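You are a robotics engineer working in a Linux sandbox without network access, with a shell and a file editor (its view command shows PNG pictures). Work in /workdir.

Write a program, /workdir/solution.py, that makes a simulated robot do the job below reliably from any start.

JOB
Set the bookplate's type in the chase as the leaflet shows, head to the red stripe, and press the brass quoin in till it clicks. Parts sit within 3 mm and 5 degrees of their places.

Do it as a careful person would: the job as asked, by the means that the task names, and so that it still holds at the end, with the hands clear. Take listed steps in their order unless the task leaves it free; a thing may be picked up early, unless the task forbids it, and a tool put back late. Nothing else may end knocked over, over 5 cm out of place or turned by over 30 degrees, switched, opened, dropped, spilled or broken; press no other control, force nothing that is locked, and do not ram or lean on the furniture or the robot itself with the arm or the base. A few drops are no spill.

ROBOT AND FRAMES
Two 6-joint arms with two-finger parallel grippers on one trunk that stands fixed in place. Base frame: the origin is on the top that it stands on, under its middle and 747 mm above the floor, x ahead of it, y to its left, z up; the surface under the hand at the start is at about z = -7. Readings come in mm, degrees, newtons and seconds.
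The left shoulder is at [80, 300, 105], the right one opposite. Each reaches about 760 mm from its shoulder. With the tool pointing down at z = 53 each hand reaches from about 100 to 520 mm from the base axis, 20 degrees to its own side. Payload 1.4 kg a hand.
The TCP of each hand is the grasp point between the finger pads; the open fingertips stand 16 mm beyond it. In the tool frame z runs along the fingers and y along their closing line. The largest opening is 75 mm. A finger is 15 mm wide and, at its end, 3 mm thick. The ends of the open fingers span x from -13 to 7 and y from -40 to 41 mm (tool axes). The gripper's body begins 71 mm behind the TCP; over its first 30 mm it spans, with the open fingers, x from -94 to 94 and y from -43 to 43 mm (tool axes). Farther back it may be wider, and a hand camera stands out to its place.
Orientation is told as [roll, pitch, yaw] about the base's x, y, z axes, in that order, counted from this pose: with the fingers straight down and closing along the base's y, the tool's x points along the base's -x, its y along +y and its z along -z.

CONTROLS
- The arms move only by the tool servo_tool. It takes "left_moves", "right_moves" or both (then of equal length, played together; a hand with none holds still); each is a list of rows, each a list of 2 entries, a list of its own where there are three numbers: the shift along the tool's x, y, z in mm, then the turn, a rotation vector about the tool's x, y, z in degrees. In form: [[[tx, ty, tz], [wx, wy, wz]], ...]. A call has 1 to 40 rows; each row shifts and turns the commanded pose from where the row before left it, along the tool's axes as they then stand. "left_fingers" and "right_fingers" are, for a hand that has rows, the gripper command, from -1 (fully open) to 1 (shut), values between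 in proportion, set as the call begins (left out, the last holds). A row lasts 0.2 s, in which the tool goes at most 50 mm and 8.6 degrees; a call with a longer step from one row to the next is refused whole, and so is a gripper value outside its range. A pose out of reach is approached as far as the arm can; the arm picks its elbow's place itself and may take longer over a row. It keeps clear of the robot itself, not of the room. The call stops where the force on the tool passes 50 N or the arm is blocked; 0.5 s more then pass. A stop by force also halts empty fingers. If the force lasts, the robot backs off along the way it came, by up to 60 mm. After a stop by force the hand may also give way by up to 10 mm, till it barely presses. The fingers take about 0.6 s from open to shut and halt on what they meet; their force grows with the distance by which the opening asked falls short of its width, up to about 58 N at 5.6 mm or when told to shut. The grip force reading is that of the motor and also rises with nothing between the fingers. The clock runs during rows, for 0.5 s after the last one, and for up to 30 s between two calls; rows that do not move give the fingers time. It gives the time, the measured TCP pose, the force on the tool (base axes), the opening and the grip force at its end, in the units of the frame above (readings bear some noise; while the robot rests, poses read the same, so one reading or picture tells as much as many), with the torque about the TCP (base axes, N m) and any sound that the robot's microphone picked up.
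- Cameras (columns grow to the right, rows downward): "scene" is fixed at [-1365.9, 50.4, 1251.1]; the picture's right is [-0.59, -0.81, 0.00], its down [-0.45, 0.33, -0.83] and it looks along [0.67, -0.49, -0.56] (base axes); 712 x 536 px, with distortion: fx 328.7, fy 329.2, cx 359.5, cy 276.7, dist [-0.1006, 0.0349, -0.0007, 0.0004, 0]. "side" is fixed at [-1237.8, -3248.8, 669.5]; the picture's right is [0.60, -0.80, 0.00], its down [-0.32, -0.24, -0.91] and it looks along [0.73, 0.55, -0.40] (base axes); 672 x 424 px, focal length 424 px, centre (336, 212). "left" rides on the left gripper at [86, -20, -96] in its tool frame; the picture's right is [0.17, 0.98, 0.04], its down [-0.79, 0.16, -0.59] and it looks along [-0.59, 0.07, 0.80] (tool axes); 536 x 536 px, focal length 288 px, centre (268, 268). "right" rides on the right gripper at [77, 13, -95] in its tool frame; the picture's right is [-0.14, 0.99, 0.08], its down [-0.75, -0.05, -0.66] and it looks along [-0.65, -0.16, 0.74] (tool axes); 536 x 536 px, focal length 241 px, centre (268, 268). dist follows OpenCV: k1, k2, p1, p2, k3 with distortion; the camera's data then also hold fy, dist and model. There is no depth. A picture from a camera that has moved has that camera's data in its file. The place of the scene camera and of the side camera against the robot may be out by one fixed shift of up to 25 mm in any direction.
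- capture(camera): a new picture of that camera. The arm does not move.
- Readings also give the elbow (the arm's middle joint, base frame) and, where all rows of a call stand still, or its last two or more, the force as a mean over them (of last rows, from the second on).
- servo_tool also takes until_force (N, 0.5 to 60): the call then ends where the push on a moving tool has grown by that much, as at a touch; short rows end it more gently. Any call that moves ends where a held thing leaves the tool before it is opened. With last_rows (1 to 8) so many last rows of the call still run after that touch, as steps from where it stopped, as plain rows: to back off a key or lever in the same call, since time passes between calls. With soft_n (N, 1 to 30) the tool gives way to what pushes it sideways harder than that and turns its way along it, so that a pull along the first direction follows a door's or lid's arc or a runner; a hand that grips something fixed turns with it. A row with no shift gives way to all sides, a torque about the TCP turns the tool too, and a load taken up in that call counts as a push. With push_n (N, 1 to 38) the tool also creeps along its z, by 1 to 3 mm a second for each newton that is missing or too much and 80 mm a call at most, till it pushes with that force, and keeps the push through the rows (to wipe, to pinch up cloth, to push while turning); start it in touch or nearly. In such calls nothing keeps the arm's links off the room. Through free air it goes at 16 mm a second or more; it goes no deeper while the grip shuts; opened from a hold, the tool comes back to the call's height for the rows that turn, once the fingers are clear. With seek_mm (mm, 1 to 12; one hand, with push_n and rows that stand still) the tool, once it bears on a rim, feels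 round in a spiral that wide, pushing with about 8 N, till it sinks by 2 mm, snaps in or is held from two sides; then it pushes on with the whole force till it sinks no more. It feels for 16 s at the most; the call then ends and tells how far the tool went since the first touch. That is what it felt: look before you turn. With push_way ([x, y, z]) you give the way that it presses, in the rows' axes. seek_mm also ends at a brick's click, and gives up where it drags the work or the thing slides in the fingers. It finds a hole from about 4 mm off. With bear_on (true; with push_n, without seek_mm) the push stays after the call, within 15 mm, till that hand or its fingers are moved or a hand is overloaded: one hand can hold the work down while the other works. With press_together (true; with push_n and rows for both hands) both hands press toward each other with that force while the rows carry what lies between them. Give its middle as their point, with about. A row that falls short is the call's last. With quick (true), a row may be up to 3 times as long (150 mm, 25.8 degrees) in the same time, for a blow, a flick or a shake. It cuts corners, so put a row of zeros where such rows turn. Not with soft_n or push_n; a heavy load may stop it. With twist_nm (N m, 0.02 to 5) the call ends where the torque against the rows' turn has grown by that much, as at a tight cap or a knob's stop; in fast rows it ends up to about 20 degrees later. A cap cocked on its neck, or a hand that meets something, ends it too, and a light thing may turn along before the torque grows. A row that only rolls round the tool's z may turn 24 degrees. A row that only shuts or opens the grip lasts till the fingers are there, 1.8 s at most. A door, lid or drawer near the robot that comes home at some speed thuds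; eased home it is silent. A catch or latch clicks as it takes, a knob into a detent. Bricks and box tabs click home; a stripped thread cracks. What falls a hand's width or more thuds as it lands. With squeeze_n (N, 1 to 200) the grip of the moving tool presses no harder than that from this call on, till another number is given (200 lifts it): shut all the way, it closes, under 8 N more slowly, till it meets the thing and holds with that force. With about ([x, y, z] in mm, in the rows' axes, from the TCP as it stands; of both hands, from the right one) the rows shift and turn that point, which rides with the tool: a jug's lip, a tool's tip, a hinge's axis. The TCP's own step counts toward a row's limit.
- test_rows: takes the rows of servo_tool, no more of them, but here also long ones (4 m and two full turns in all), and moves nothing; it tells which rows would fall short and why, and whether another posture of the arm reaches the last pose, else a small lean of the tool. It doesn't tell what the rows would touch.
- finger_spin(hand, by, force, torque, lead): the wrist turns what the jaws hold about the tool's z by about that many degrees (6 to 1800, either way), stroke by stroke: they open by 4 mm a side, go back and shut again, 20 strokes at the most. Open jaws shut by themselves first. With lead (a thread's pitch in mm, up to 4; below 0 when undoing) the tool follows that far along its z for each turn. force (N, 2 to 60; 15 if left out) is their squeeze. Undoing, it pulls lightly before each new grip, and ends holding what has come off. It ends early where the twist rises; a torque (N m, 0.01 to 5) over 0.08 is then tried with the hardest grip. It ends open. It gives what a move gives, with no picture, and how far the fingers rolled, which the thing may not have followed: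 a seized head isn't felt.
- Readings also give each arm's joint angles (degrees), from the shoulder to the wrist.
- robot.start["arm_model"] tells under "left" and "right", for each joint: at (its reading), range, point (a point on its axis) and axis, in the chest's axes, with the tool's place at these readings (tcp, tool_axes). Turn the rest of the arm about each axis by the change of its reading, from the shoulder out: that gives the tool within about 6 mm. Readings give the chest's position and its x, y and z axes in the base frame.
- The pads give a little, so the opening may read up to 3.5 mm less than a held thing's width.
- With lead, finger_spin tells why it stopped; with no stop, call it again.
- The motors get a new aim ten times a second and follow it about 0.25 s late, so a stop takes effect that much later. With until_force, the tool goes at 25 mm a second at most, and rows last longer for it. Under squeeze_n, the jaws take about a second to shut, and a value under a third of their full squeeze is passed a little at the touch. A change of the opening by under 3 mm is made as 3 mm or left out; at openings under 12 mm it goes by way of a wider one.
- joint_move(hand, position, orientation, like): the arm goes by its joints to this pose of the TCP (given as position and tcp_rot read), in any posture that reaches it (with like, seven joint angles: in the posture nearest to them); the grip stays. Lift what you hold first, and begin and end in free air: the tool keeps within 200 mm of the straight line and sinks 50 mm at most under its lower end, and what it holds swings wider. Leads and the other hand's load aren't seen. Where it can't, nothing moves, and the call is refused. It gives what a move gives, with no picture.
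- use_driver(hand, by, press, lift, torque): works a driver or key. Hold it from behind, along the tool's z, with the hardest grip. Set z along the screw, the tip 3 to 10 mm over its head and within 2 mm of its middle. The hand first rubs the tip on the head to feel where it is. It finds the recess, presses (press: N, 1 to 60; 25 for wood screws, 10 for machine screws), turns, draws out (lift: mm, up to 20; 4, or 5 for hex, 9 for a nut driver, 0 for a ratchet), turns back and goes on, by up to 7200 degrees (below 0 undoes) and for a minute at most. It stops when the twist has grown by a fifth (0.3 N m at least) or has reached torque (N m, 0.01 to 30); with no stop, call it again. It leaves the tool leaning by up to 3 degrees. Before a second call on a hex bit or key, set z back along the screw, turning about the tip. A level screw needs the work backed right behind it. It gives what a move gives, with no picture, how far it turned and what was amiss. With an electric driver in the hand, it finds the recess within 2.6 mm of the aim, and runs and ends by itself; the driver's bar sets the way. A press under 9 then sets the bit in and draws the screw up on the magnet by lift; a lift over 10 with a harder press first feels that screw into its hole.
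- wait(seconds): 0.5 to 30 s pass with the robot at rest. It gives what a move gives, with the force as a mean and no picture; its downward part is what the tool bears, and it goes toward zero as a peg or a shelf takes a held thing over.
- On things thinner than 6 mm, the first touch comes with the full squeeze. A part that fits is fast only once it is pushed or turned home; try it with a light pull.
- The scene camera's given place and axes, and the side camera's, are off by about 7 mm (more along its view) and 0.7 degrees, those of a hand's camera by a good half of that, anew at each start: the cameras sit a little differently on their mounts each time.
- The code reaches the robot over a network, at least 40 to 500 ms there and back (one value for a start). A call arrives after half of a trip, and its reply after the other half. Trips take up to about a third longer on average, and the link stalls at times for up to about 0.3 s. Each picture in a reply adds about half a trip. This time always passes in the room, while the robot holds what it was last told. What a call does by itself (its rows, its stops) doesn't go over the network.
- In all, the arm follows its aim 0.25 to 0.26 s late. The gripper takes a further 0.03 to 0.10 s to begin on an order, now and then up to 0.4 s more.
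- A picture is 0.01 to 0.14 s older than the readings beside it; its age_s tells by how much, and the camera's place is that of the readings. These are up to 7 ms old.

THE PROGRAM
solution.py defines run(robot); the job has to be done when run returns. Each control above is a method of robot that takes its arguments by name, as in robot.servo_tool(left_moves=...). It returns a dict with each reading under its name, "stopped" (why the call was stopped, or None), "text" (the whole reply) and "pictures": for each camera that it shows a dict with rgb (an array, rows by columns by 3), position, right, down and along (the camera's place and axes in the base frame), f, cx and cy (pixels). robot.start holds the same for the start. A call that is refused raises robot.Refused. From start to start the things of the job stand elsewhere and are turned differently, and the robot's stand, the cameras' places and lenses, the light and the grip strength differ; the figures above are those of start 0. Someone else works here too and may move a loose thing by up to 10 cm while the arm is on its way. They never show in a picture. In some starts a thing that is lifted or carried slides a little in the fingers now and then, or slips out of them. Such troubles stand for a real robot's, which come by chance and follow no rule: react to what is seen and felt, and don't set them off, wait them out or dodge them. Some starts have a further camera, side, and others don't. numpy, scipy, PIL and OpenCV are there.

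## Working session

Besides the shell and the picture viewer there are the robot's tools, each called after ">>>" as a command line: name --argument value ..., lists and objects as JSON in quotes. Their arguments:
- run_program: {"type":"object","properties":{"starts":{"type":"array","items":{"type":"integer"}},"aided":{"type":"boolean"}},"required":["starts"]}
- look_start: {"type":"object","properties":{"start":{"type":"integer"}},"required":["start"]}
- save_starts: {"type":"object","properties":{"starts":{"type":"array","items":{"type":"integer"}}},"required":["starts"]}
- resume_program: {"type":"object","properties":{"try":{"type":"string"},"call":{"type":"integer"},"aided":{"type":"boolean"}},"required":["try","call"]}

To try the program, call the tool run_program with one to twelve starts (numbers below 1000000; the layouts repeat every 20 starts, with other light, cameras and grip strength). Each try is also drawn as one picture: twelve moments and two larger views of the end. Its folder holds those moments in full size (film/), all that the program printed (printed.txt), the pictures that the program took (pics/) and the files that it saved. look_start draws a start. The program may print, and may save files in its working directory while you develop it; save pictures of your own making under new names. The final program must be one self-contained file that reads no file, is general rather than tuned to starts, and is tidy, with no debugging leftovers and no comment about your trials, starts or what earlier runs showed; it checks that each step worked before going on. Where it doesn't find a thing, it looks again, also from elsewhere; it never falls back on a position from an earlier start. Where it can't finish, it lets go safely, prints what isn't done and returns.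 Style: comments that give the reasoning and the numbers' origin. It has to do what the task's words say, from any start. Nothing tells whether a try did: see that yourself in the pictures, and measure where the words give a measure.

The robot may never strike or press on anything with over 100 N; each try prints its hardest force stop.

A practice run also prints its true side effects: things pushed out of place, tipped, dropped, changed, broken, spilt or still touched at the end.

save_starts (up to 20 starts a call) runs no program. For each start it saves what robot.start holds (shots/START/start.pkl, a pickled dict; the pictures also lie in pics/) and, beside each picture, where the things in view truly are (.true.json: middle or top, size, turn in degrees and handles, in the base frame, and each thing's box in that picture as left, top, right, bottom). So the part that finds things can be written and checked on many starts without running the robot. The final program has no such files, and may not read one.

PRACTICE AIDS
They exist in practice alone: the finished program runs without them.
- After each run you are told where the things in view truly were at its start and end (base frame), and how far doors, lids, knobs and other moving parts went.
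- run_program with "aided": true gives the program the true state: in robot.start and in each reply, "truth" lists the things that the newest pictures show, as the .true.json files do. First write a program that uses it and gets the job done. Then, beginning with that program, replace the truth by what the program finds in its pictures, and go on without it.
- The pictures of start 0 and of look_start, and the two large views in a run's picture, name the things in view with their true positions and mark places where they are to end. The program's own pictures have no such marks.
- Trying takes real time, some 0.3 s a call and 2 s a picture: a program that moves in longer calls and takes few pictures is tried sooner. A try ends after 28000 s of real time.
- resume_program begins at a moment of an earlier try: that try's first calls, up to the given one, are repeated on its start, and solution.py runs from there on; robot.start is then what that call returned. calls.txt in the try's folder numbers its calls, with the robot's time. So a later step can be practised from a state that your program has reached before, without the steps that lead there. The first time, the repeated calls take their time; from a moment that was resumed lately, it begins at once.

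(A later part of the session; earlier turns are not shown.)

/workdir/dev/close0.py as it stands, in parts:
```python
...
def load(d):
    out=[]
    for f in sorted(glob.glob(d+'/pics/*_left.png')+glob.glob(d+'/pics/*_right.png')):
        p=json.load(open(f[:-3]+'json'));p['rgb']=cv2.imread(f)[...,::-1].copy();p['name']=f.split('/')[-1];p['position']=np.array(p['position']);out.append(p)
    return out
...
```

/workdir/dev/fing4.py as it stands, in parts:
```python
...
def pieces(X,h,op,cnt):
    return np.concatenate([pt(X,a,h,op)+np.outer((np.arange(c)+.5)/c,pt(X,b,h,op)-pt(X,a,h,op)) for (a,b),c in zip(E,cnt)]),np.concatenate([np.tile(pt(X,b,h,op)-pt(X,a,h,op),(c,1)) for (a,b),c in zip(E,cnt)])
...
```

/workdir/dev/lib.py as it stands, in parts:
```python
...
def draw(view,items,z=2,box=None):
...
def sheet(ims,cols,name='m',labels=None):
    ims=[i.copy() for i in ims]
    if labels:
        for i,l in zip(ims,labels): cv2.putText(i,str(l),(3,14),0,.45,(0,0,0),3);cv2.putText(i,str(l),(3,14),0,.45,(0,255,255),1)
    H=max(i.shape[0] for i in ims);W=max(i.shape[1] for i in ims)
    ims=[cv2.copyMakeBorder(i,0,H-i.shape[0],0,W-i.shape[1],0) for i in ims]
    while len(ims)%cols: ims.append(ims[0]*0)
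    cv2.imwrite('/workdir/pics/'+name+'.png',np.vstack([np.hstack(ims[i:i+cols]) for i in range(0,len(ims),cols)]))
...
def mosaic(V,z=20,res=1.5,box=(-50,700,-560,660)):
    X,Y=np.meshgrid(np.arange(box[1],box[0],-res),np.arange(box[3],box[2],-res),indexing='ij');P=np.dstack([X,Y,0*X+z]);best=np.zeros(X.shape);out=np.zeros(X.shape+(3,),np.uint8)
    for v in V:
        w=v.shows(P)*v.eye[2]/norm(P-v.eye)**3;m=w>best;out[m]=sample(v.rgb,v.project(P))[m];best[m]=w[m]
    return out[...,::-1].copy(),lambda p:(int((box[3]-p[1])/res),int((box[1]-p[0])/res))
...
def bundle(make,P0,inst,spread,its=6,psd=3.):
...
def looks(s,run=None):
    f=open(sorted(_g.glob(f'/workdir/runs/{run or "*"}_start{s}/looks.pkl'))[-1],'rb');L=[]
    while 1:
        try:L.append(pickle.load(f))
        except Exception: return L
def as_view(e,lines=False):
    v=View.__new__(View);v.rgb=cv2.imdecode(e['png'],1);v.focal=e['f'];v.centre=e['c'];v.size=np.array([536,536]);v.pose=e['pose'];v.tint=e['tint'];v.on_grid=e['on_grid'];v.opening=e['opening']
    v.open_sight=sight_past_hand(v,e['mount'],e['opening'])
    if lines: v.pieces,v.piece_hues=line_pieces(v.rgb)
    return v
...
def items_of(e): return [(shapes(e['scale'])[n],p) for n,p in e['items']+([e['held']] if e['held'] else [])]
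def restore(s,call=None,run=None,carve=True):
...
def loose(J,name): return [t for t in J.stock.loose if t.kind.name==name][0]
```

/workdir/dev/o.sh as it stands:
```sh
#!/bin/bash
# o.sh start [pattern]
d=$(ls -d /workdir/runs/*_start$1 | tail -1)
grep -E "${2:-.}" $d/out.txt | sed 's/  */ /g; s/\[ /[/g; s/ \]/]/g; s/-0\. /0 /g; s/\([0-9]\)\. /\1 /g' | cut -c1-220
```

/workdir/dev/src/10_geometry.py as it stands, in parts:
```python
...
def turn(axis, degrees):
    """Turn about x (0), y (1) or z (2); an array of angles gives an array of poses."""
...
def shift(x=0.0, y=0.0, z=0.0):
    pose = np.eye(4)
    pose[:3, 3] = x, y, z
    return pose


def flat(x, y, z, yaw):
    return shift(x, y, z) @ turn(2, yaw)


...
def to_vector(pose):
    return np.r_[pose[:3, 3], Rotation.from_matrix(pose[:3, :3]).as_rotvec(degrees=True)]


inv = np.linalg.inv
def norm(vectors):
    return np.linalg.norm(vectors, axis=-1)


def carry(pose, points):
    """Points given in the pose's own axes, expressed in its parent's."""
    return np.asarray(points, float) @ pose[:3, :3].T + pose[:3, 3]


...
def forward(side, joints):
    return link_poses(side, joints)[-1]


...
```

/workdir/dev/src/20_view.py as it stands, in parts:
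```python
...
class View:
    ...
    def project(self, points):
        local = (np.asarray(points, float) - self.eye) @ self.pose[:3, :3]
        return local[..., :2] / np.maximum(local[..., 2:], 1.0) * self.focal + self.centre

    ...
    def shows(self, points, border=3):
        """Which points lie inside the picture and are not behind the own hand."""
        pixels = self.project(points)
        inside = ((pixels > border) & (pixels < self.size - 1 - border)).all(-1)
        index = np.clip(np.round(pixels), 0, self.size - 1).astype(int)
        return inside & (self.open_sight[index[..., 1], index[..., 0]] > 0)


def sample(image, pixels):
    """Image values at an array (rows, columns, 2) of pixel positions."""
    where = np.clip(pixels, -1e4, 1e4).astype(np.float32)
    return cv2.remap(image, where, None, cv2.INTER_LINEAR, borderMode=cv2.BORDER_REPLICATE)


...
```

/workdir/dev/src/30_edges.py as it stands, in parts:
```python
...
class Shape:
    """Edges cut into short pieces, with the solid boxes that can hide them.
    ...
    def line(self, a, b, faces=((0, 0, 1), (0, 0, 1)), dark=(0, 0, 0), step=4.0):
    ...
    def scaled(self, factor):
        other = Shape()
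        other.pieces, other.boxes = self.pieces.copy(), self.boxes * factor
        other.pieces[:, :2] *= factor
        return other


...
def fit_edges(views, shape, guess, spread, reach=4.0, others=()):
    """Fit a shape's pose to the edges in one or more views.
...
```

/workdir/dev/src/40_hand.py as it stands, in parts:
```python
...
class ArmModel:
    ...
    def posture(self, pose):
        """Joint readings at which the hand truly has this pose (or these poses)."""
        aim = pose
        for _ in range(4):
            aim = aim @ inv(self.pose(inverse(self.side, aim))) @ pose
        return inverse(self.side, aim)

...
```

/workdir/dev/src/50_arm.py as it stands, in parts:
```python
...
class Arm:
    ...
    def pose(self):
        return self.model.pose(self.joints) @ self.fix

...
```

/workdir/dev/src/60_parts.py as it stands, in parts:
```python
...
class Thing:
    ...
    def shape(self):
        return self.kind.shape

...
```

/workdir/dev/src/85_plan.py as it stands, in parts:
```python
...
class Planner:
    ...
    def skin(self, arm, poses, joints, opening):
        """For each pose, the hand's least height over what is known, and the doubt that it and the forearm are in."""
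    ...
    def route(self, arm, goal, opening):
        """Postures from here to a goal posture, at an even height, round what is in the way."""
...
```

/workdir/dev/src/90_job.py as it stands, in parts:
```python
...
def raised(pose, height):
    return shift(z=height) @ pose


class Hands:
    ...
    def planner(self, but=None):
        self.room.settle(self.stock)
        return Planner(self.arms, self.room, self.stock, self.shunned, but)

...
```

>>> run_program --starts '[105,106,115,116,101,117]'

```text
start 105: the program ran to its end; ended at 815 s after 521 calls; force stops 0; side effects: none; picture: runs/019_start105/film.png
truly, at the start (base frame, mm): type chase middle [358.0, 73.0, 3.0], turned 174.0 degrees; star block middle [218.0, 340.0, 3.0], turned 122.0 degrees; letter e block middle [170.0, 191.0, 3.0], turned -116.0 degrees; letter x block middle [174.0, -216.0, 3.0], turned 154.0 degrees; letter l block middle [341.0, -64.0, 3.0], turned 163.0 degrees; letter i block middle [441.0, 456.0, 3.0], turned 23.0 degrees; letter b block middle [196.0, 107.0, 3.0], turned 22.0 degrees; letter r block middle [135.0, 399.0, 3.0], turned 150.0 degrees; letter i block middle [318.0, -253.0, 3.0], turned 62.0 degrees; letter s block middle [367.0, 366.0, 3.0], turned 170.0 degrees; wooden reglet middle [400.0, -164.0, 2.0], turned -94.0 degrees; metal furniture bar middle [194.0, -99.0, 2.0], turned 131.0 degrees; spring quoin middle [620.0, -131.0, -1.0], turned 136.0 degrees; letter p block middle [404.0, 238.0, 8.0], turned -137.0 degrees; linen cloth middle [326.0, -387.0, 12.0], its own corners [[297.0, -378.0, -9.0], [228.0, -460.0, 7.0], [439.0, -430.0, -9.0], [353.0, -322.0, -9.0]], 25% lying open; letter f block middle [288.0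, 382.0, 3.0], turned -67.0 degrees
truly, at the end (base frame, mm): type chase middle [358.0, 73.0, 3.0], turned 174.0 degrees; star block middle [402.0, 26.0, 15.0], turned 174.0 degrees; letter e block middle [340.0, 33.0, 15.0], turned 174.0 degrees; letter x block middle [367.0, 30.0, 15.0], turned 174.0 degrees; star block middle [307.0, 36.0, 15.0], turned -6.0 degrees; letter l block middle [303.0, 83.0, 15.0], turned 174.0 degrees; letter i block middle [323.0, 81.0, 15.0], turned -6.0 degrees; letter b block middle [344.0, 79.0, 15.0], turned 174.0 degrees; letter r block middle [374.0, 76.0, 15.0], turned 174.0 degrees; letter i block middle [396.0, 73.0, 15.0], turned 174.0 degrees; letter s block middle [415.0, 71.0, 15.0], turned 174.0 degrees; wooden reglet middle [357.0, 54.0, 13.0], turned 174.0 degrees; metal furniture bar middle [362.0, 105.0, 13.0], turned 174.0 degrees; spring quoin middle [363.0, 124.0, 21.0], turned -6.0 degrees; letter f block middle [288.0, 382.0, 3.0], turned -67.0 degrees; linen cloth middle [326.0, -387.0, 12.0], its own corners [[297.0, -378.0, -9.0], [228.0, -460.0, 7.0], [439.0, -430.0, -9.0], [353.0, -322.0, -9.0]], 25% lying open

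start 106: the program ran to its end; ended at 751 s after 502 calls; force stops 0; side effects: none; picture: runs/019_start106/film.png
truly, at the start (base frame, mm): type chase middle [295.0, -90.0, 7.0], turned 5.0 degrees; letter e block middle [331.0, 274.0, 6.0], turned 134.0 degrees; letter x block middle [173.0, -173.0, 6.0], turned 38.0 degrees; star block middle [369.0, 199.0, 6.0], turned -128.0 degrees; letter l block middle [8.0, 134.0, 6.0], turned -59.0 degrees; letter i block middle [228.0, 56.0, 6.0], turned 151.0 degrees; letter b block middle [228.0, 155.0, 6.0], turned -43.0 degrees; letter r block middle [274.0, 355.0, 6.0], turned -51.0 degrees; letter i block middle [352.0, -252.0, 6.0], turned 157.0 degrees; letter s block middle [484.0, 235.0, 6.0], turned 103.0 degrees; wooden reglet middle [334.0, -377.0, 5.0], turned 54.0 degrees; metal furniture bar middle [613.0, -327.0, 5.0], turned 14.0 degrees; spring quoin middle [422.0, -389.0, 3.0], turned 124.0 degrees; letter f block middle [327.0, 162.0, 13.0], turned -121.0 degrees; glue bottle middle [561.0, 405.0, 83.0], turned -133.0 degrees; letter p block middle [409.0, 126.0, 8.0], turned -94.0 degrees
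truly, at the end (base frame, mm): type chase middle [294.0, -89.0, 7.0], turned 5.0 degrees; star block middle [332.0, -50.0, 16.0], turned -175.0 degrees; letter e block middle [304.0, -53.0, 16.0], turned 5.0 degrees; letter x block middle [280.0, -54.0, 16.0], turned 5.0 degrees; star block middle [250.0, -57.0, 16.0], turned -175.0 degrees; letter i block middle [262.0, -96.0, 16.0], turned -175.0 degrees; letter b block middle [307.0, -92.0, 16.0], turned 5.0 degrees; letter r block middle [282.0, -94.0, 16.0], turned 5.0 degrees; letter i block middle [325.0, -91.0, 16.0], turned -175.0 degrees; letter s block middle [246.0, -97.0, 16.0], turned 5.0 degrees; wooden reglet middle [293.0, -73.0, 15.0], turned 5.0 degrees; metal furniture bar middle [296.0, -117.0, 15.0], turned 5.0 degrees; marble bookend middle [182.0, -541.0, 63.0], turned 159.0 degrees; letter f block middle [327.0, 162.0, 13.0], turned -121.0 degrees; linen cloth middle [391.0, -532.0, 17.0], its own corners [[361.0, -527.0, -4.0], [302.0, -615.0, 12.0], [508.0, -562.0, -4.0], [411.0, -465.0, -4.0]], 25% lying open; letter p block middle [409.0, 126.0, 8.0], turned -94.0 degrees

start 115: the program ran to its end; ended at 745 s after 464 calls; force stops 0; side effects: none; picture: runs/019_start115/film.png
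truly, at the start (base frame, mm): type chase middle [306.0, -68.0, 12.0], turned -75.0 degrees; star block middle [205.0, 57.0, 12.0], turned -158.0 degrees; letter e block middle [256.0, 111.0, 12.0], turned -92.0 degrees; letter x block middle [15.0, 168.0, 12.0], turned -76.0 degrees; star block middle [393.0, -298.0, 12.0], turned 0.0 degrees; letter i block middle [116.0, 52.0, 12.0], turned 69.0 degrees; letter b block middle [151.0, -63.0, 12.0], turned 116.0 degrees; letter r block middle [171.0, 141.0, 12.0], turned 7.0 degrees; letter i block middle [490.0, -427.0, 12.0], turned -46.0 degrees; letter s block middle [215.0, 249.0, 12.0], turned 159.0 degrees; wooden reglet middle [155.0, -195.0, 11.0], turned 106.0 degrees; metal furniture bar middle [380.0, -247.0, 11.0], turned -164.0 degrees; spring quoin middle [545.0, -288.0, 8.0], turned -45.0 degrees; letter p block middle [330.0, 138.0, 11.0], turned -123.0 degrees; letter f block middle [260.0, 203.0, 10.0], turned -86.0 degrees; bookplate leaflet middle [530.0, 62.0, 143.0], turned -79.0 degrees
truly, at the end (base frame, mm): type chase middle [306.0, -68.0, 12.0], turned -75.0 degrees; star block middle [358.0, -102.0, 24.0], turned -75.0 degrees; letter e block middle [349.0, -71.0, 24.0], turned -75.0 degrees; letter x block middle [343.0, -44.0, 24.0], turned -75.0 degrees; star block middle [334.0, -11.0, 24.0], turned 105.0 degrees; letter l block middle [315.0, -122.0, 24.0], turned -75.0 degrees; letter i block middle [292.0, -33.0, 24.0], turned 105.0 degrees; letter b block middle [305.0, -83.0, 24.0], turned -75.0 degrees; letter r block middle [298.0, -55.0, 24.0], turned -75.0 degrees; letter i block middle [310.0, -103.0, 24.0], turned 105.0 degrees; wooden reglet middle [324.0,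 -63.0, 22.0], turned -75.0 degrees; metal furniture bar middle [275.0, -76.0, 22.0], turned -75.0 degrees; spring quoin middle [257.0, -81.0, 30.0], turned -76.0 degrees; glue bottle middle [170.0, -417.0, 87.0], turned 17.0 degrees; letter f block middle [260.0, 203.0, 10.0], turned -86.0 degrees; letter p block middle [330.0, 138.0, 11.0], turned -123.0 degrees

start 116: the program ran to its end; ended at 786 s after 473 calls; force stops 0; side effects: none; picture: runs/019_start116/film.png
truly, at the start (base frame, mm): type chase middle [288.0, 115.0, 7.0], turned -114.0 degrees; star block middle [281.0, -155.0, 6.0], turned 63.0 degrees; letter e block middle [88.0, 162.0, 6.0], turned 91.0 degrees; letter x block middle [11.0, 436.0, 6.0], turned -35.0 degrees; star block middle [241.0, 577.0, 6.0], turned 69.0 degrees; letter l block middle [273.0, 408.0, 6.0], turned -151.0 degrees; letter i block middle [164.0, -87.0, 6.0], turned 166.0 degrees; letter b block middle [175.0, 377.0, 6.0], turned -73.0 degrees; letter r block middle [215.0, 275.0, 6.0], turned 94.0 degrees; letter i block middle [141.0, 3.0, 6.0], turned 113.0 degrees; letter s block middle [60.0, -147.0, 6.0], turned 160.0 degrees; wooden reglet middle [483.0, -140.0, 5.0], turned -79.0 degrees; metal furniture bar middle [324.0, -59.0, 5.0], turned -166.0 degrees; spring quoin middle [389.0, -158.0, 3.0], turned -155.0 degrees; letter p block middle [339.0, 278.0, 7.0], turned -98.0 degrees; bookplate leaflet middle [519.0, 167.0, 118.0], turned -88.0 degrees
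truly, at the end (base frame, mm): type chase middle [288.0, 115.0, 7.0], turned -114.0 degrees; star block middle [339.0, 139.0, 17.0], turned 66.0 degrees; letter e block middle [317.0, 89.0, 17.0], turned -114.0 degrees; letter x block middle [327.0, 111.0, 17.0], turned -114.0 degrees; star block middle [305.0, 63.0, 17.0], turned -114.0 degrees; letter l block middle [265.0, 73.0, 17.0], turned -114.0 degrees; letter i block middle [272.0, 88.0, 17.0], turned 66.0 degrees; letter b block middle [280.0, 106.0, 17.0], turned -114.0 degrees; letter r block middle [290.0, 129.0, 17.0], turned -114.0 degrees; letter i block middle [298.0, 147.0, 17.0], turned -114.0 degrees; letter s block middle [305.0, 162.0, 17.0], turned -114.0 degrees; wooden reglet middle [303.0, 109.0, 15.0], turned -114.0 degrees; metal furniture bar middle [263.0, 127.0, 15.0], turned 66.0 degrees; spring quoin middle [248.0, 133.0, 22.0], turned -114.0 degrees; linen cloth middle [262.0, -353.0, 16.0], its own corners [[233.0, -345.0, -4.0], [165.0, -427.0, 12.0], [375.0, -394.0, -4.0], [288.0, -288.0, -4.0]], 25% lying open; letter f block middle [218.0, 423.0, 7.0], turned -91.0 degrees

start 101: the program ran to its end; ended at 839 s after 537 calls; force stops 0; side effects: none; picture: runs/019_start101/film.png
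truly, at the start (base frame, mm): type chase middle [168.0, -9.0, 2.0], turned -88.0 degrees; star block middle [444.0, -257.0, 1.0], turned -143.0 degrees; letter e block middle [304.0, 237.0, 1.0], turned -42.0 degrees; star block middle [23.0, 455.0, 1.0], turned -97.0 degrees; letter l block middle [355.0, 524.0, 1.0], turned 161.0 degrees; letter i block middle [158.0, 169.0, 1.0], turned -150.0 degrees; letter b block middle [340.0, 376.0, 1.0], turned -21.0 degrees; letter r block middle [369.0, 104.0, 1.0], turned -114.0 degrees; letter i block middle [143.0, 244.0, 1.0], turned -27.0 degrees; letter s block middle [395.0, -222.0, 1.0], turned -27.0 degrees; wooden reglet middle [309.0, 101.0, 0.0], turned 95.0 degrees; metal furniture bar middle [270.0, -197.0, 0.0], turned -83.0 degrees; spring quoin middle [381.0, -138.0, -2.0], turned 153.0 degrees; letter p block middle [382.0, 273.0, 7.0], turned -109.0 degrees; marble bookend middle [477.0, -435.0, 58.0], turned -49.0 degrees; bookplate leaflet middle [535.0, 175.0, 127.0], turned -90.0 degrees
truly, at the end (base frame, mm): type chase middle [168.0, -9.0, 2.0], turned -88.0 degrees; star block middle [203.0, 34.0, 12.0], turned -88.0 degrees; letter e block middle [204.0, -20.0, 12.0], turned -88.0 degrees; letter x block middle [204.0, 4.0, 12.0], turned -88.0 degrees; star block middle [205.0, -49.0, 12.0], turned 92.0 degrees; letter l block middle [165.0, -57.0, 12.0], turned -88.0 degrees; letter i block middle [163.0, 24.0, 12.0], turned 92.0 degrees; letter b block middle [164.0, -21.0, 12.0], turned -88.0 degrees; letter r block middle [163.0, 4.0, 12.0], turned -88.0 degrees; letter i block middle [165.0, -40.0, 12.0], turned -88.0 degrees; letter s block middle [162.0, 40.0, 12.0], turned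 -88.0 degrees; wooden reglet middle [184.0, -8.0, 10.0], turned 92.0 degrees; metal furniture bar middle [140.0, -10.0, 10.0], turned 92.0 degrees; spring quoin middle [123.0, -10.0, 17.0], turned -88.0 degrees; linen cloth middle [259.0, -368.0, 11.0], its own corners [[230.0, -359.0, -9.0], [159.0, -439.0, 7.0], [370.0, -414.0, -9.0], [287.0, -305.0, -9.0]], 25% lying open; letter f block middle [249.0, 296.0, 0.0], turned -115.0 degrees

start 117: the program ran to its end; ended at 794 s after 425 calls; force stops 1, the hardest at 57 N; side effects: type p was pushed out of place; type quoin is still touched; picture: runs/019_start117/film.png
truly, at the start (base frame, mm): type chase middle [381.0, 0.0, 12.0], turned -105.0 degrees; star block middle [430.0, 318.0, 12.0], turned 92.0 degrees; letter e block middle [162.0, -22.0, 12.0], turned -8.0 degrees; letter x block middle [433.0, 238.0, 12.0], turned -36.0 degrees; star block middle [222.0, -227.0, 12.0], turned 64.0 degrees; letter l block middle [161.0, 317.0, 12.0], turned 21.0 degrees; letter i block middle [301.0, 357.0, 12.0], turned 92.0 degrees; letter b block middle [567.0, 375.0, 12.0], turned 169.0 degrees; letter r block middle [519.0, -311.0, 12.0], turned -136.0 degrees; letter i block middle [483.0, -372.0, 12.0], turned -10.0 degrees; letter s block middle [464.0, 188.0, 12.0], turned -16.0 degrees; wooden reglet middle [383.0, -166.0, 10.0], turned 9.0 degrees; metal furniture bar middle [273.0, -324.0, 10.0], turned 152.0 degrees; spring quoin middle [394.0, -272.0, 8.0], turned 88.0 degrees; letter f block middle [325.0, 291.0, 16.0], turned -65.0 degrees; letter p block middle [379.0, 180.0, 11.0], turned -150.0 degrees
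truly, at the end (base frame, mm): type chase middle [405.0, 177.0, 12.0], turned -93.0 degrees; star block middle [444.0, 128.0, 24.0], turned -93.0 degrees; letter e block middle [446.0, 161.0, 24.0], turned -93.0 degrees; letter x block middle [447.0, 188.0, 24.0], turned -93.0 degrees; star block middle [449.0, 222.0, 24.0], turned 87.0 degrees; letter l block middle [396.0, 122.0, 24.0], turned -93.0 degrees; letter i block middle [398.0, 220.0, 24.0], turned -95.0 degrees; letter b block middle [398.0, 164.0, 24.0], turned -93.0 degrees; letter r block middle [398.0, 193.0, 24.0], turned -92.0 degrees; letter i block middle [398.0, 142.0, 24.0], turned 87.0 degrees; letter s block middle [399.0, 248.0, 36.0], turned -82.0 degrees; wooden reglet middle [424.0, 177.0, 22.0], turned 87.0 degrees; metal furniture bar middle [368.0, 179.0, 22.0], turned -93.0 degrees; spring quoin middle [554.0, 155.0, 69.0], turned -124.0 degrees; bookplate leaflet middle [659.0, 53.0, 142.0], turned -93.0 degrees; letter p block middle [389.0, 293.0, 11.0], turned 177.0 degrees
Not done: the left arm fell short: stopped in row 25 (left hand): the force on the tool passed its limit at 57 N (the readings are from after the stop); the commanded pose is now the measured one
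```

```bash
cd /workdir/dev; for s in 105 106 115 116 101; do echo == $s; ./o.sh $s 'Trouble|strang|gone|Error|press|shove|push '; done; echo == 117; ./o.sh 117 'Trouble|strang|gone|Error|press|shove|push |plan|stock|short'
```

```text
== 105
 43 97 Trouble the left arm fell short: stopped in row 8 (left hand): the held thing left the tool; the commanded pose is now the measured one ['advance', 'set_in', 'go', 'travel', 'follow']
 50 113 gone []
 73 148 Trouble the X is not where it was ['advance', 'bring_on', 'see_loose']
 79 161 gone []
189 320 push reglet left 6 0.83
399 607 push bar left 6 0.33
410 619 shove quoin 22.15 inf
410 619 shove quoin 22.15 inf
413 628 shove quoin 19.63 inf
413 628 shove quoin 19.63 inf
424 657 gone []
456 719 Trouble the left arm fell short: stopped in row 6 (left hand): the held thing left the tool; the commanded pose is now the measured one ['advance', 'bring_on', 'take', 'move', 'follow']
463 734 gone []
508 794 press 5 [1.1, -0.4, 7.4] False
510 796 press 10 [5.0, -1.6, 20.0] True
== 106
186 282 push reglet right 0 0.23
336 507 strangers [array([-51.06, 74.43, 15.])]
424 645 push bar right 0 0.23
489 731 press 5 [-0.2, -0.6, 7.8] False
491 733 press 10 [4.5, 1.3, 21.2] True
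== 115
 58 113 shove X 28.56 13.0
 60 119 shove X 15.55 8.56
162 279 push reglet right 5 0.22
176 306 strangers [array([145.74, 219.91, 15.])]
241 404 Trouble the R is not where it was ['advance', 'bring_on', 'see_loose']
249 421 gone []
392 649 push bar right 5 0.21
451 724 press 5 [3.6, 3.4, 5.5] False
453 726 press 10 [-3.4, 1.5, 19.4] True
== 116
 74 156 shove X 29.88 10.26
 74 156 shove X 29.88 10.26
156 299 shove star 18.68 11.92
160 306 shove star 13.72 8.79
218 403 push reglet right 6 0.54
409 681 push bar left 0 0.22
460 764 press 5 [-0.7, 3.0, 7.3] False
462 766 press 10 [-2.8, -1.7, 21.5] True
== 101
130 225 shove star 17.77 6.32
130 225 shove star 17.77 6.32
133 234 Trouble the left arm fell short: None ['advance', 'bring_on', 'take', 'steer', 'move', 'follow']
138 245 Trouble the left arm fell short: None ['recover', 'look_round', 'go', 'travel', 'follow']
141 248 gone []
215 355 push reglet left 0 0.24
372 585 Trouble the L is not where it was ['advance', 'bring_on', 'see_loose']
377 595 gone []
450 705 push bar left 0 inf
522 815 press 5 [-0.5, -3.6, 2.1] False
524 817 press 10 [-1.1, 3.9, 18.8] False
526 819 press 15 [-0.2, 5.6, 28.1] True
== 117
 34 66 stock 1.06 bar:0.77 quoin:0.81~ missing [] lumps 15
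 34 66 plan star right 2.14 take 0.44 goal
 55 124 plan X left 1.29 take 0.12 goal
 76 161 plan E right 0.63 take 0.19 goal
 97 203 plan star left 1.25 take 0.32 goal
120 246 plan reglet right 0.42 take 0.06 goal
150 296 push reglet right 6 0.33
161 311 plan S left 0.36 take 0.2 goal
183 349 plan I left 0.57 take 0.22 goal
204 388 plan R right 1.3 take 0.98 goal
225 424 plan B left 3.4 take 1.76 [150 -90.]
228 435 Trouble the B is not where it was ['advance', 'bring_on', 'see_loose']
233 447 gone []
233 447 stock 1.06 bar:0.77 quoin:0.81~ missing [] lumps 14
233 447 plan B left 3.3 take 1.8 [150 -90.]
234 450 short 16.47 3.59 [-3.55 49.05 52.41 72.22 21.93 -96.73] [-4.05 48.33 52.11 76.81 22.44 -96.7] ['head pan, tilt: [-0.4, 54.1]']
234 450 Trouble the left arm fell short: None ['advance', 'bring_on', 'go', 'travel', 'follow']
239 458 gone []
239 458 stock 1.06 bar:0.77 quoin:0.81~ missing [] lumps 14
239 458 plan B left 3.41 take 2.0 [220 -150.]
241 465 strangers [array([617.21, 310.92, 15.])]
241 465 plan B left 3.43 take 2.02 [220 -150.]
245 474 plan B left 3.43 take 2.02 [220 -150.]
263 508 plan B right 0.26 take 0.07 goal
285 544 plan I right 0.34 take 0.19 goal
306 578 plan L left 3.54 take 1.56 [310 -180.]
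323 614 plan L right 0.2 take 0.06 goal
344 652 plan bar right 0.5 take 0.31 goal
381 708 push bar right 5 0.32
392 724 plan quoin right 4.11 take 0.05 [325.69 -189.06]
410 759 plan quoin left 2.96 take 0.64 [430 240.]
423 786 strangers [array([423.8, 206.8, 15.]), array([378.8, 248.8, 15.])]
423 786 Trouble something lies where the quoin was to go ['advance', 'bring_on', 'put_down']
425 794 short 161.12 32.95 [-0.35 72.66 14.47 55.12 -17.91 -22.88] [-3.88 64.2 19.24 83.19 -36.22 -18.52] ['head pan, tilt: [-0.4, 54.1]', 'stops so far: 1, the hardest at 57 N', 'stopped in row 25 (left hand): the force
425 794 Trouble the left arm fell short: stopped in row 25 (left hand): the force on the tool passed its limit at 57 N (the readings are from after the stop); the commanded pose is now the measured one ['recover', 'back_
```

```bash
cd /workdir/dev && ./o.sh 117 | awk '$1>=392' ; sed -n '405,426p' ../runs/019_start117/calls.txt | cut -c1-160; cat > f.py <<'E'
from lib import *
a=sys.argv;s=a[1].split(':');L=looks(*s);ims=[];lab=[]
for c in a[4:]:
    n=int(c.rstrip('o'));e=min(L,key=lambda e:abs(e['n']-n));im=draw(as_view(e),items_of(e) if 'o' in c else [],1);ims.append(cv2.resize(im,None,fx=float(a[3]),fy=float(a[3]),interpolation=cv2.INTER_AREA));lab.append(f"{e['n']} {e['side']}")
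sheet(ims,int(a[2]),labels=lab)
E
python3 f.py 117 3 0.75 228o 231o 241o 413o 418o 423o
```

```text
392 724 forme S -0.1 -0.3 -1 (0.6) I -0.4 -0.3 1 (0.5) R -0.2 -0.4 0 (0.6) B -0.2 -0.3 -1 (0.6) I -0.1 -0.4 0 (0.5) L 0.0 -0.5 -0 (0.7) bar -0.1 -0.3 0 (0.8)
392 724 plan quoin right 4.11 take 0.05 [325.69 -189.06]
394 732 see quoin True [-0.2 0 0 0 -0.4 -0.] 0.68
402 741 took quoin 0.69 [-0.3 -0.4 -0.8 -0.1 -0.1 -0.3] 0.0 -0.54
403 744 put [0.05 0.42 0.48 0.9 1.24]
410 759 plan quoin left 2.96 take 0.64 [430 240.]
413 770 see quoin True [0.2 0 0 0 -1 -0.] 0.58
420 778 took quoin 0.66 [0.3 -1.6 -1.4 0.1 0 0.3] -0.0 -0.57
421 781 put [inf 1.34 inf 1.39 inf]
423 786 strangers [array([423.8, 206.8, 15.]), array([378.8, 248.8, 15.])]
423 786 Trouble something lies where the quoin was to go ['advance', 'bring_on', 'put_down']
424 788 put [inf inf inf inf inf]
425 794 short 161.12 32.95 [-0.35 72.66 14.47 55.12 -17.91 -22.88] [-3.88 64.2 19.24 83.19 -36.22 -18.52] ['head pan, tilt: [-0.4, 54.1]', 'stops so far: 1, the hardest at 57 N', 'stopped in row 25 (left hand): the force
425 794 Trouble the left arm fell short: stopped in row 25 (left hand): the force on the tool passed its limit at 57 N (the readings are from after the stop); the commanded pose is now the measured one ['recover', 'back_
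405 749.9 s capture
406 752.0 s servo_tool
407 753.6 s servo_tool
408 755.4 s servo_tool
409 757.4 s servo_tool
410 759.0 s servo_tool
411 764.1 s servo_tool
412 770.0 s servo_tool
413 770.3 s capture
414 772.0 s servo_tool
415 772.3 s capture
416 774.6 s servo_tool
417 775.6 s servo_tool
418 776.6 s servo_tool
419 778.5 s servo_tool
420 778.8 s capture
421 781.1 s servo_tool
422 786.4 s servo_tool
423 786.7 s capture
424 788.1 s servo_tool
425 793.9 s servo_tool
```

View /workdir/pics/m.png

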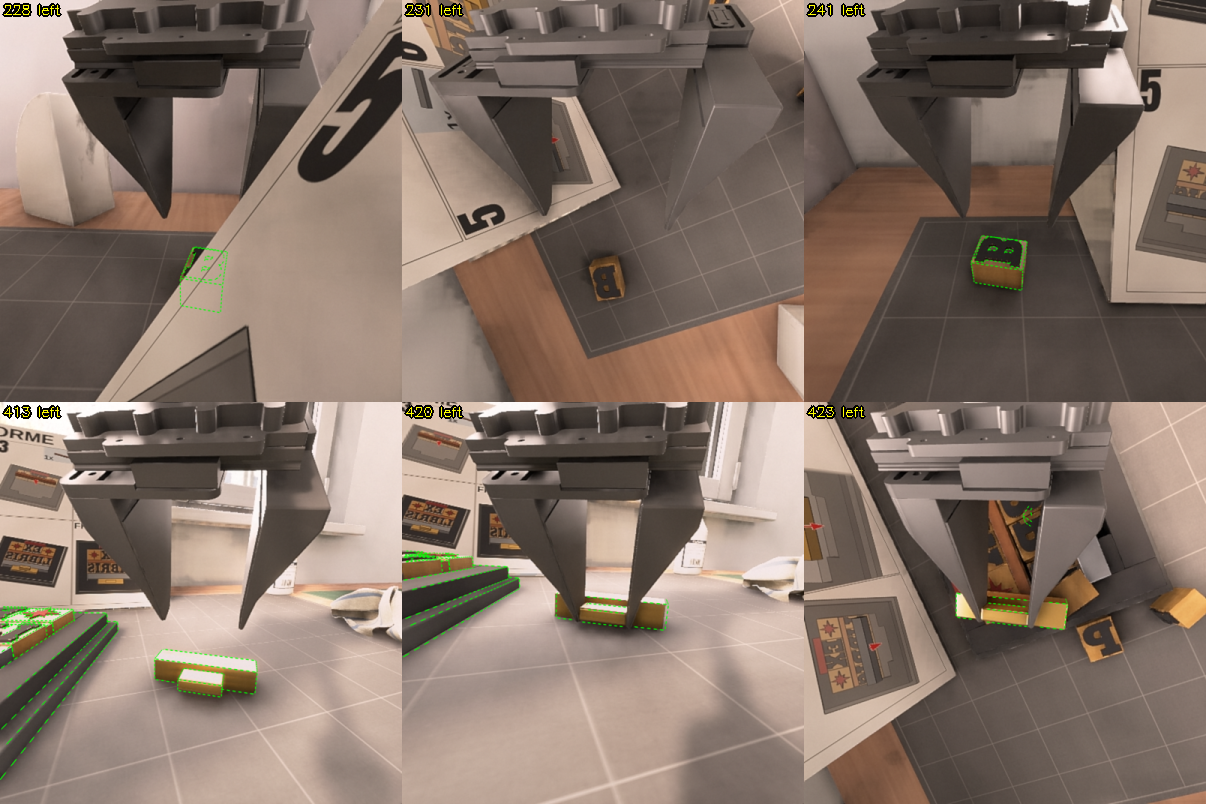

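```bash
cd /workdir/dev && cat > t14.py <<'E'
from lib import *
J=restore(117,420);a=J.arms[0];L=looks(117);e=L[-1];q=loose(J,'quoin');J.stock.loose.remove(q)
a.aim=a.read=forward('left',a.model.posture(raised(a.pose,50)));P=J.planner()
R=P.route(a,e['joints'],28);T=a.model.pose(R)
print(np.c_[R,T[:,:3,3],np.transpose(P.skin(a,T,R,28))].round(0))
ims=[]
for c in (225,420):
    J=restore(117,c);J.planner();im=cv2.applyColorMap(np.uint8(J.room.ceiling/290*255)[::-1,::-1],cv2.COLORMAP_JET);ims.append(cv2.resize(im,None,fx=4,fy=4,interpolation=0))
sheet(ims,2)
E
python3 t14.py; python3 - <<'E'
import json,glob
for s in range(20):
    T={}
    for f in glob.glob(f'/workdir/shots/{s}/pics/*.true.json'):
        t=json.load(open(f));t=t['things'] if isinstance(t,dict) else t
        for x in t:
            n=x['name'];c=x.get('centre')
            if c and c[2]>-50 and abs(c[1])<800 and -200<c[0]<900 and not any(k in n for k in ('block','quoin','reglet','bar','chase')): T[n.split()[-1][:4],round(c[0]),round(c[1])]=(x.get('size'),x.get('yaw'),c[2])
    print(s,' '.join(f"{k[0]}({k[1]},{k[2]})"+(f"{[round(a) for a in v[0]]}y{v[1]:.0f}z{v[2]:.0f}" if k[0]=='leaf' or s<2 and v[0] else '') for k,v in sorted(T.items())))
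E
```

```text
[[ -65.   34.   72.   46.   18.   23.  299. -123.   76.   57.   94.    0.]
 [ -62.   32.   74.   54.   13.   11.  302.  -76.   79.   40.  109.    0.]
 [ -58.   30.   76.   61.    9.   -1.  300.  -31.   82.   37.  112.    0.]
 [ -55.   27.   79.   67.    4.  -13.  295.   12.   85.   46.  108.    0.]
 [ -52.   25.   82.   73.   -0.  -24.  287.   50.   88.   46.  104.    0.]
 [ -48.   24.   85.   71.    9.  -36.  326.   86.   87.   45.   99.    0.]
 [ -45.   24.   89.   68.   18.  -48.  360.  123.   87.   59.   91.    0.]
 [ -41.   23.   94.   64.   27.  -60.  388.  160.   87.   42.   75.    0.]
 [ -38.   22.   99.   59.   36.  -71.  410.  196.   86.   52.   59.    0.]
 [ -34.   22.  105.   53.   45.  -83.  426.  230.   86.   57.   58.    0.]]
0 clot(414,-525) leaf(582,69)[388, 178, 245]y-77z116
1 book(477,-435)[85, 64, 135]y-49z58 bott(503,-156)[66, 42, 175]y106z78 leaf(535,175)[431, 198, 272]y-90z127
2 
3 leaf(604,-141)[430, 197, 272]y-101z127
4 bott(528,320)
5 clot(326,-387) leaf(600,190)[447, 205, 283]y-83z132
6 bott(561,405)
7 clot(404,-552)
8 clot(316,-533)
9 
10 
11 clot(362,-457)
12 
13 clot(409,-515)
14 clot(276,-432) leaf(604,86)[446, 205, 282]y-97z132
15 book(470,469) book(662,-509) clot(395,-539) leaf(530,62)[452, 207, 285]y-79z143
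16 clot(262,-353) leaf(519,167)[389, 178, 246]y-88z118
17 book(398,509) bott(611,-481) clot(322,-481)
18 bott(603,-346) clot(327,-458) leaf(581,69)[452, 207, 285]y-83z133
19 clot(265,-529) leaf(574,-17)[439, 201, 277]y-94z138
```

```bash
cd /workdir/dev && ls ../runs/019_start117/ ../runs/019_start117/film; python3 - <<'E'
from lib import *
L=looks(117);ims=[]
for e in L[-4:]:
    print(e['n'],e['on_grid'],e['joints'],(e['pose']@inv(e['mount']))[:3,3],e['held'] and e['held'][1][:3,3])
ims=[draw(as_view(e),items_of(e),1) for e in L[-3:]]
v=as_view(L[-1]);im,f=mosaic([v],30,1,(200,600,-100,436));ims.append(im)
sheet(ims,2)
E
```

```text
../runs/019_start117/:
calls.txt
film
film.png
looks.pkl
out.txt
pics
printed.txt
solution.py

../runs/019_start117/film:
00_0s.png
01_25s.png
02_64s.png
03_112s.png
04_140s.png
05_177s.png
06_258s.png
07_323s.png
08_399s.png
09_498s.png
10_692s.png
11_794s.png
413 True [-68.71  36.4   72.16  37.05  22.51  33.47] [ 293.18 -169.21   67.8 ] None
415 True [-68.92  37.71  75.26  33.31  23.18  34.7 ] [ 294.04 -168.72   44.5 ] None
420 True [-68.68  38.55  79.9   26.96  22.03  34.48] [ 294.77 -169.48   18.79] None
423 True [-34.48  22.43 104.69  53.48  44.7  -83.26] [426.04 230.    85.24] [428.99 234.62  47.15]
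```

View /workdir/pics/m.png

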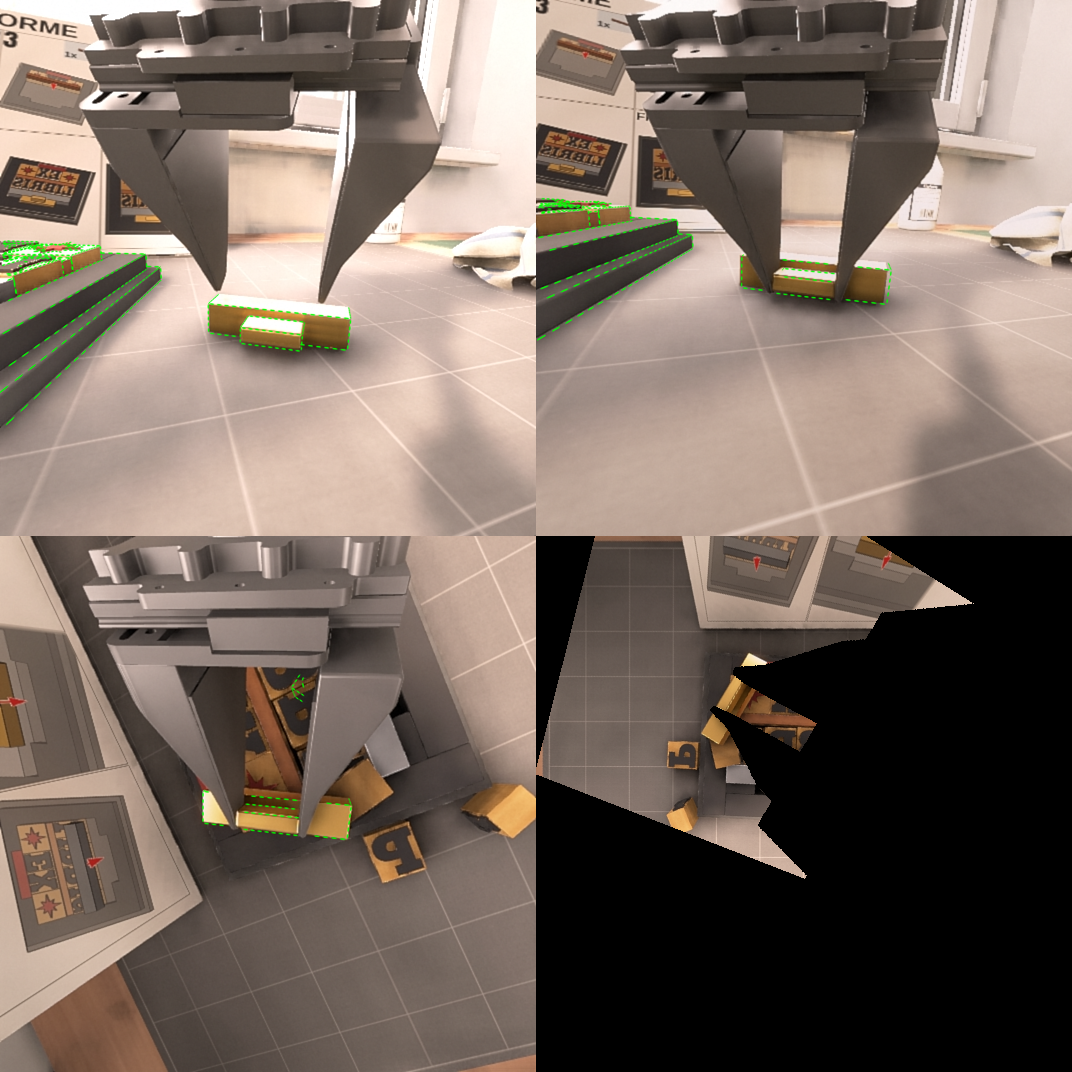

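```bash
cd /workdir/dev && cat > t14.py <<'E'
from lib import *
J=restore(117,420);a=J.arms[0];L=looks(117);e=L[-1];q=loose(J,'quoin');J.stock.loose.remove(q)
a.aim=a.read=forward('left',a.model.posture(raised(a.pose,50)));P=J.planner()
R=P.route(a,e['joints'],28);T=a.model.pose(R);ih=e['mount']@inv(e['pose'])@e['held'][1]
print('lowest of quoin',[round(carry(t@ih,q.kind.shape.pieces[:,0])[:,2].min()) for t in T],J.stock.chase.type_top)
ims=[];S=(117,101,105,106,115,116)
for s in S:
    J=restore(s,34);J.planner();V=[as_view(e) for e in J.L];im,f=mosaic(V,0,3.4,(-100,800,-680,720))
    d=J.room.doubt
    for lev,col in ((8,(0,255,255)),(18,(0,0,255))):
        for i,j in np.argwhere(d[:,:,lev]>.12):
            p=f(J.room.spots[i,j]);cv2.circle(im,p,int(d[i,j,lev]>.5),col,-1)
    ims.append(im)
sheet(ims,3,labels=S)
E
python3 t14.py
```

```text
lowest of quoin [49, 46, 45, 47, 50, 46, 42, 41, 42, 47] 36.72104599407791
```

View /workdir/pics/m.png

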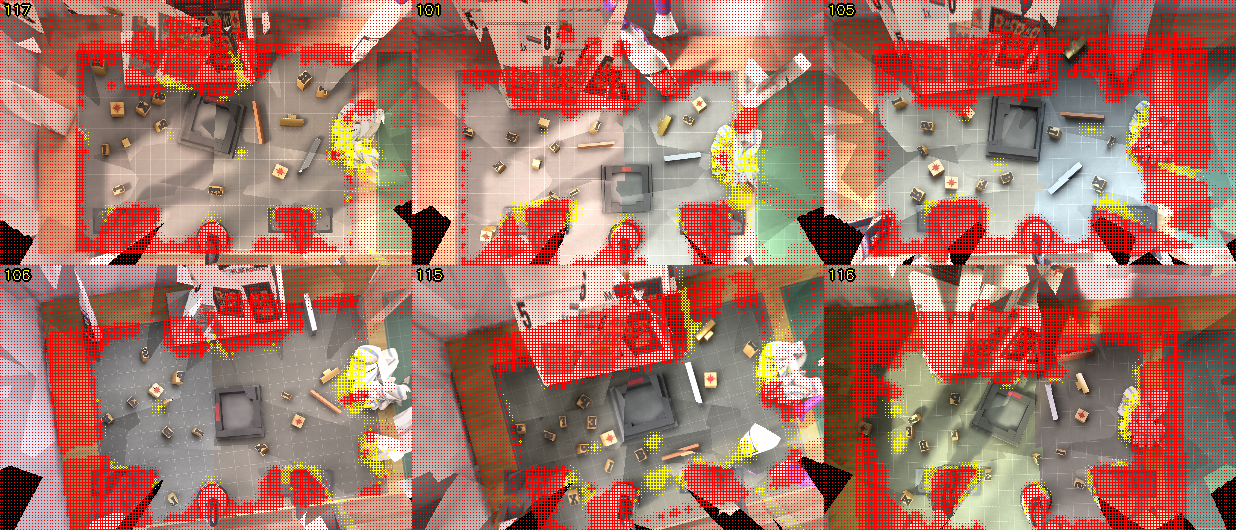

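```bash
cd /workdir/dev && python3 - <<'E'
from lib import *
L=looks(115)[:18]
sheet([cv2.resize(draw(as_view(e),[],1),(250,250),interpolation=cv2.INTER_AREA) for e in L],6,labels=[f"{i} {e['on_grid']}" for i,e in enumerate(L)])
E
```

```text
(no output)
```

View /workdir/pics/m.png

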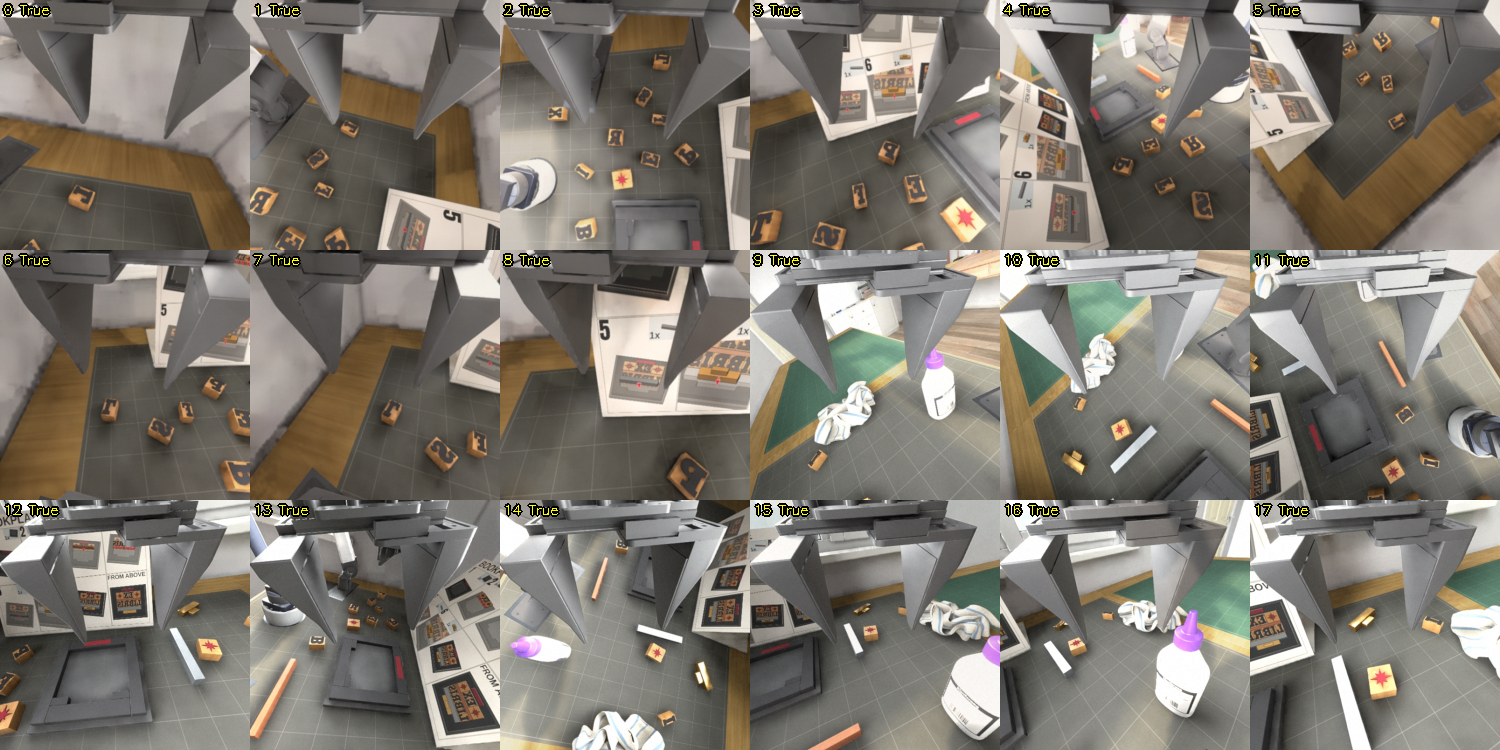

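```bash
cd /workdir/dev && cat > t15.py <<'E'
from lib import *
T={115:(530,62,-79,452),101:(535,175,-90,431),105:(600,190,-83,447),116:(519,167,-88,389),103:(604,-141,-101,430)}
def make(p):
    B=shift(z=p['z'])@turn(0,p['a']);s=Shape();n=B[:3,2]
    def ln(a,b,d): s.line(carry(B,[*a,0]),carry(B,[*b,0]),(n,n),B[:3,:2]@d,step=norm(np.subtract(a,b))/30)
    ln((-215,0),(215,0),(0,-1));ln((-215,0),(-215,150),(-1,0));ln((215,0),(215,150),(1,0));return s
P0=dict(z=2.,a=63.);inst=[]
for s,(x,y,yaw,w) in T.items():
    V=[as_view(e) for e in looks(s)[:18] if e['on_grid']];sc=w/430;g=flat(x,y,0,yaw)@shift(y=-99*sc);sh=make(P0).scaled(sc)
    f=fit_edges(V,sh,g,[15,15,0,0,0,3,.02],reach=20);print(s,to_vector(inv(g)@f.pose),f.size,f.score,f.count);inst.append(dict(views=V,pose=f.pose,scale=sc*f.size))
p=bundle(make,P0,inst,[5,5,0,0,0,2,.02],psd=10);ims=[]
print([c['scale']*430 for c in inst])
for c in inst[:4]:
    u,v=np.meshgrid(np.arange(-240,240,1.),np.arange(330,-20,-1.));P=carry(c['pose']@shift(z=p['z'])@turn(0,p['a']),np.dstack([u,v,0*u])*c['scale']);best=np.zeros(u.shape);out=np.zeros(u.shape+(3,),np.uint8)
    for w in c['views']:
        k=w.shows(P)/norm(P-w.eye)**2;m=k>best;out[m]=sample(w.rgb,w.project(P))[m];best[m]=k[m]
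    ims.append(out[...,::-1])
sheet(ims,2)
E
python3 t15.py
```

```text
115 [-4.47  9.31  0.   -0.    0.    0.73] 1.001541481124592 0.7224110383205891 543
101 [ 2.7  -3.28  0.   -0.    0.    0.18] 1.004581651149432 0.6022857879342285 569
105 [ 3.93  4.26  0.   -0.    0.   -0.7 ] 1.0059453426399017 0.7390962850976758 586
116 [ 1.46  7.11 -0.   -0.    0.   -0.44] 1.0030181294731517 0.6916100250603799 612
103 [  5.38 -10.5    0.    -0.    -0.     0.53] 1.0007780358208858 0.8120911666719451 428
{'z': 4.68, 'a': 60.18} [0.85 0.83 0.86 0.81 0.87]
[np.float64(452.5463657612903), np.float64(432.6389388421979), np.float64(449.0211023465136), np.float64(389.9871314312733), np.float64(430.5916250856744)]
```

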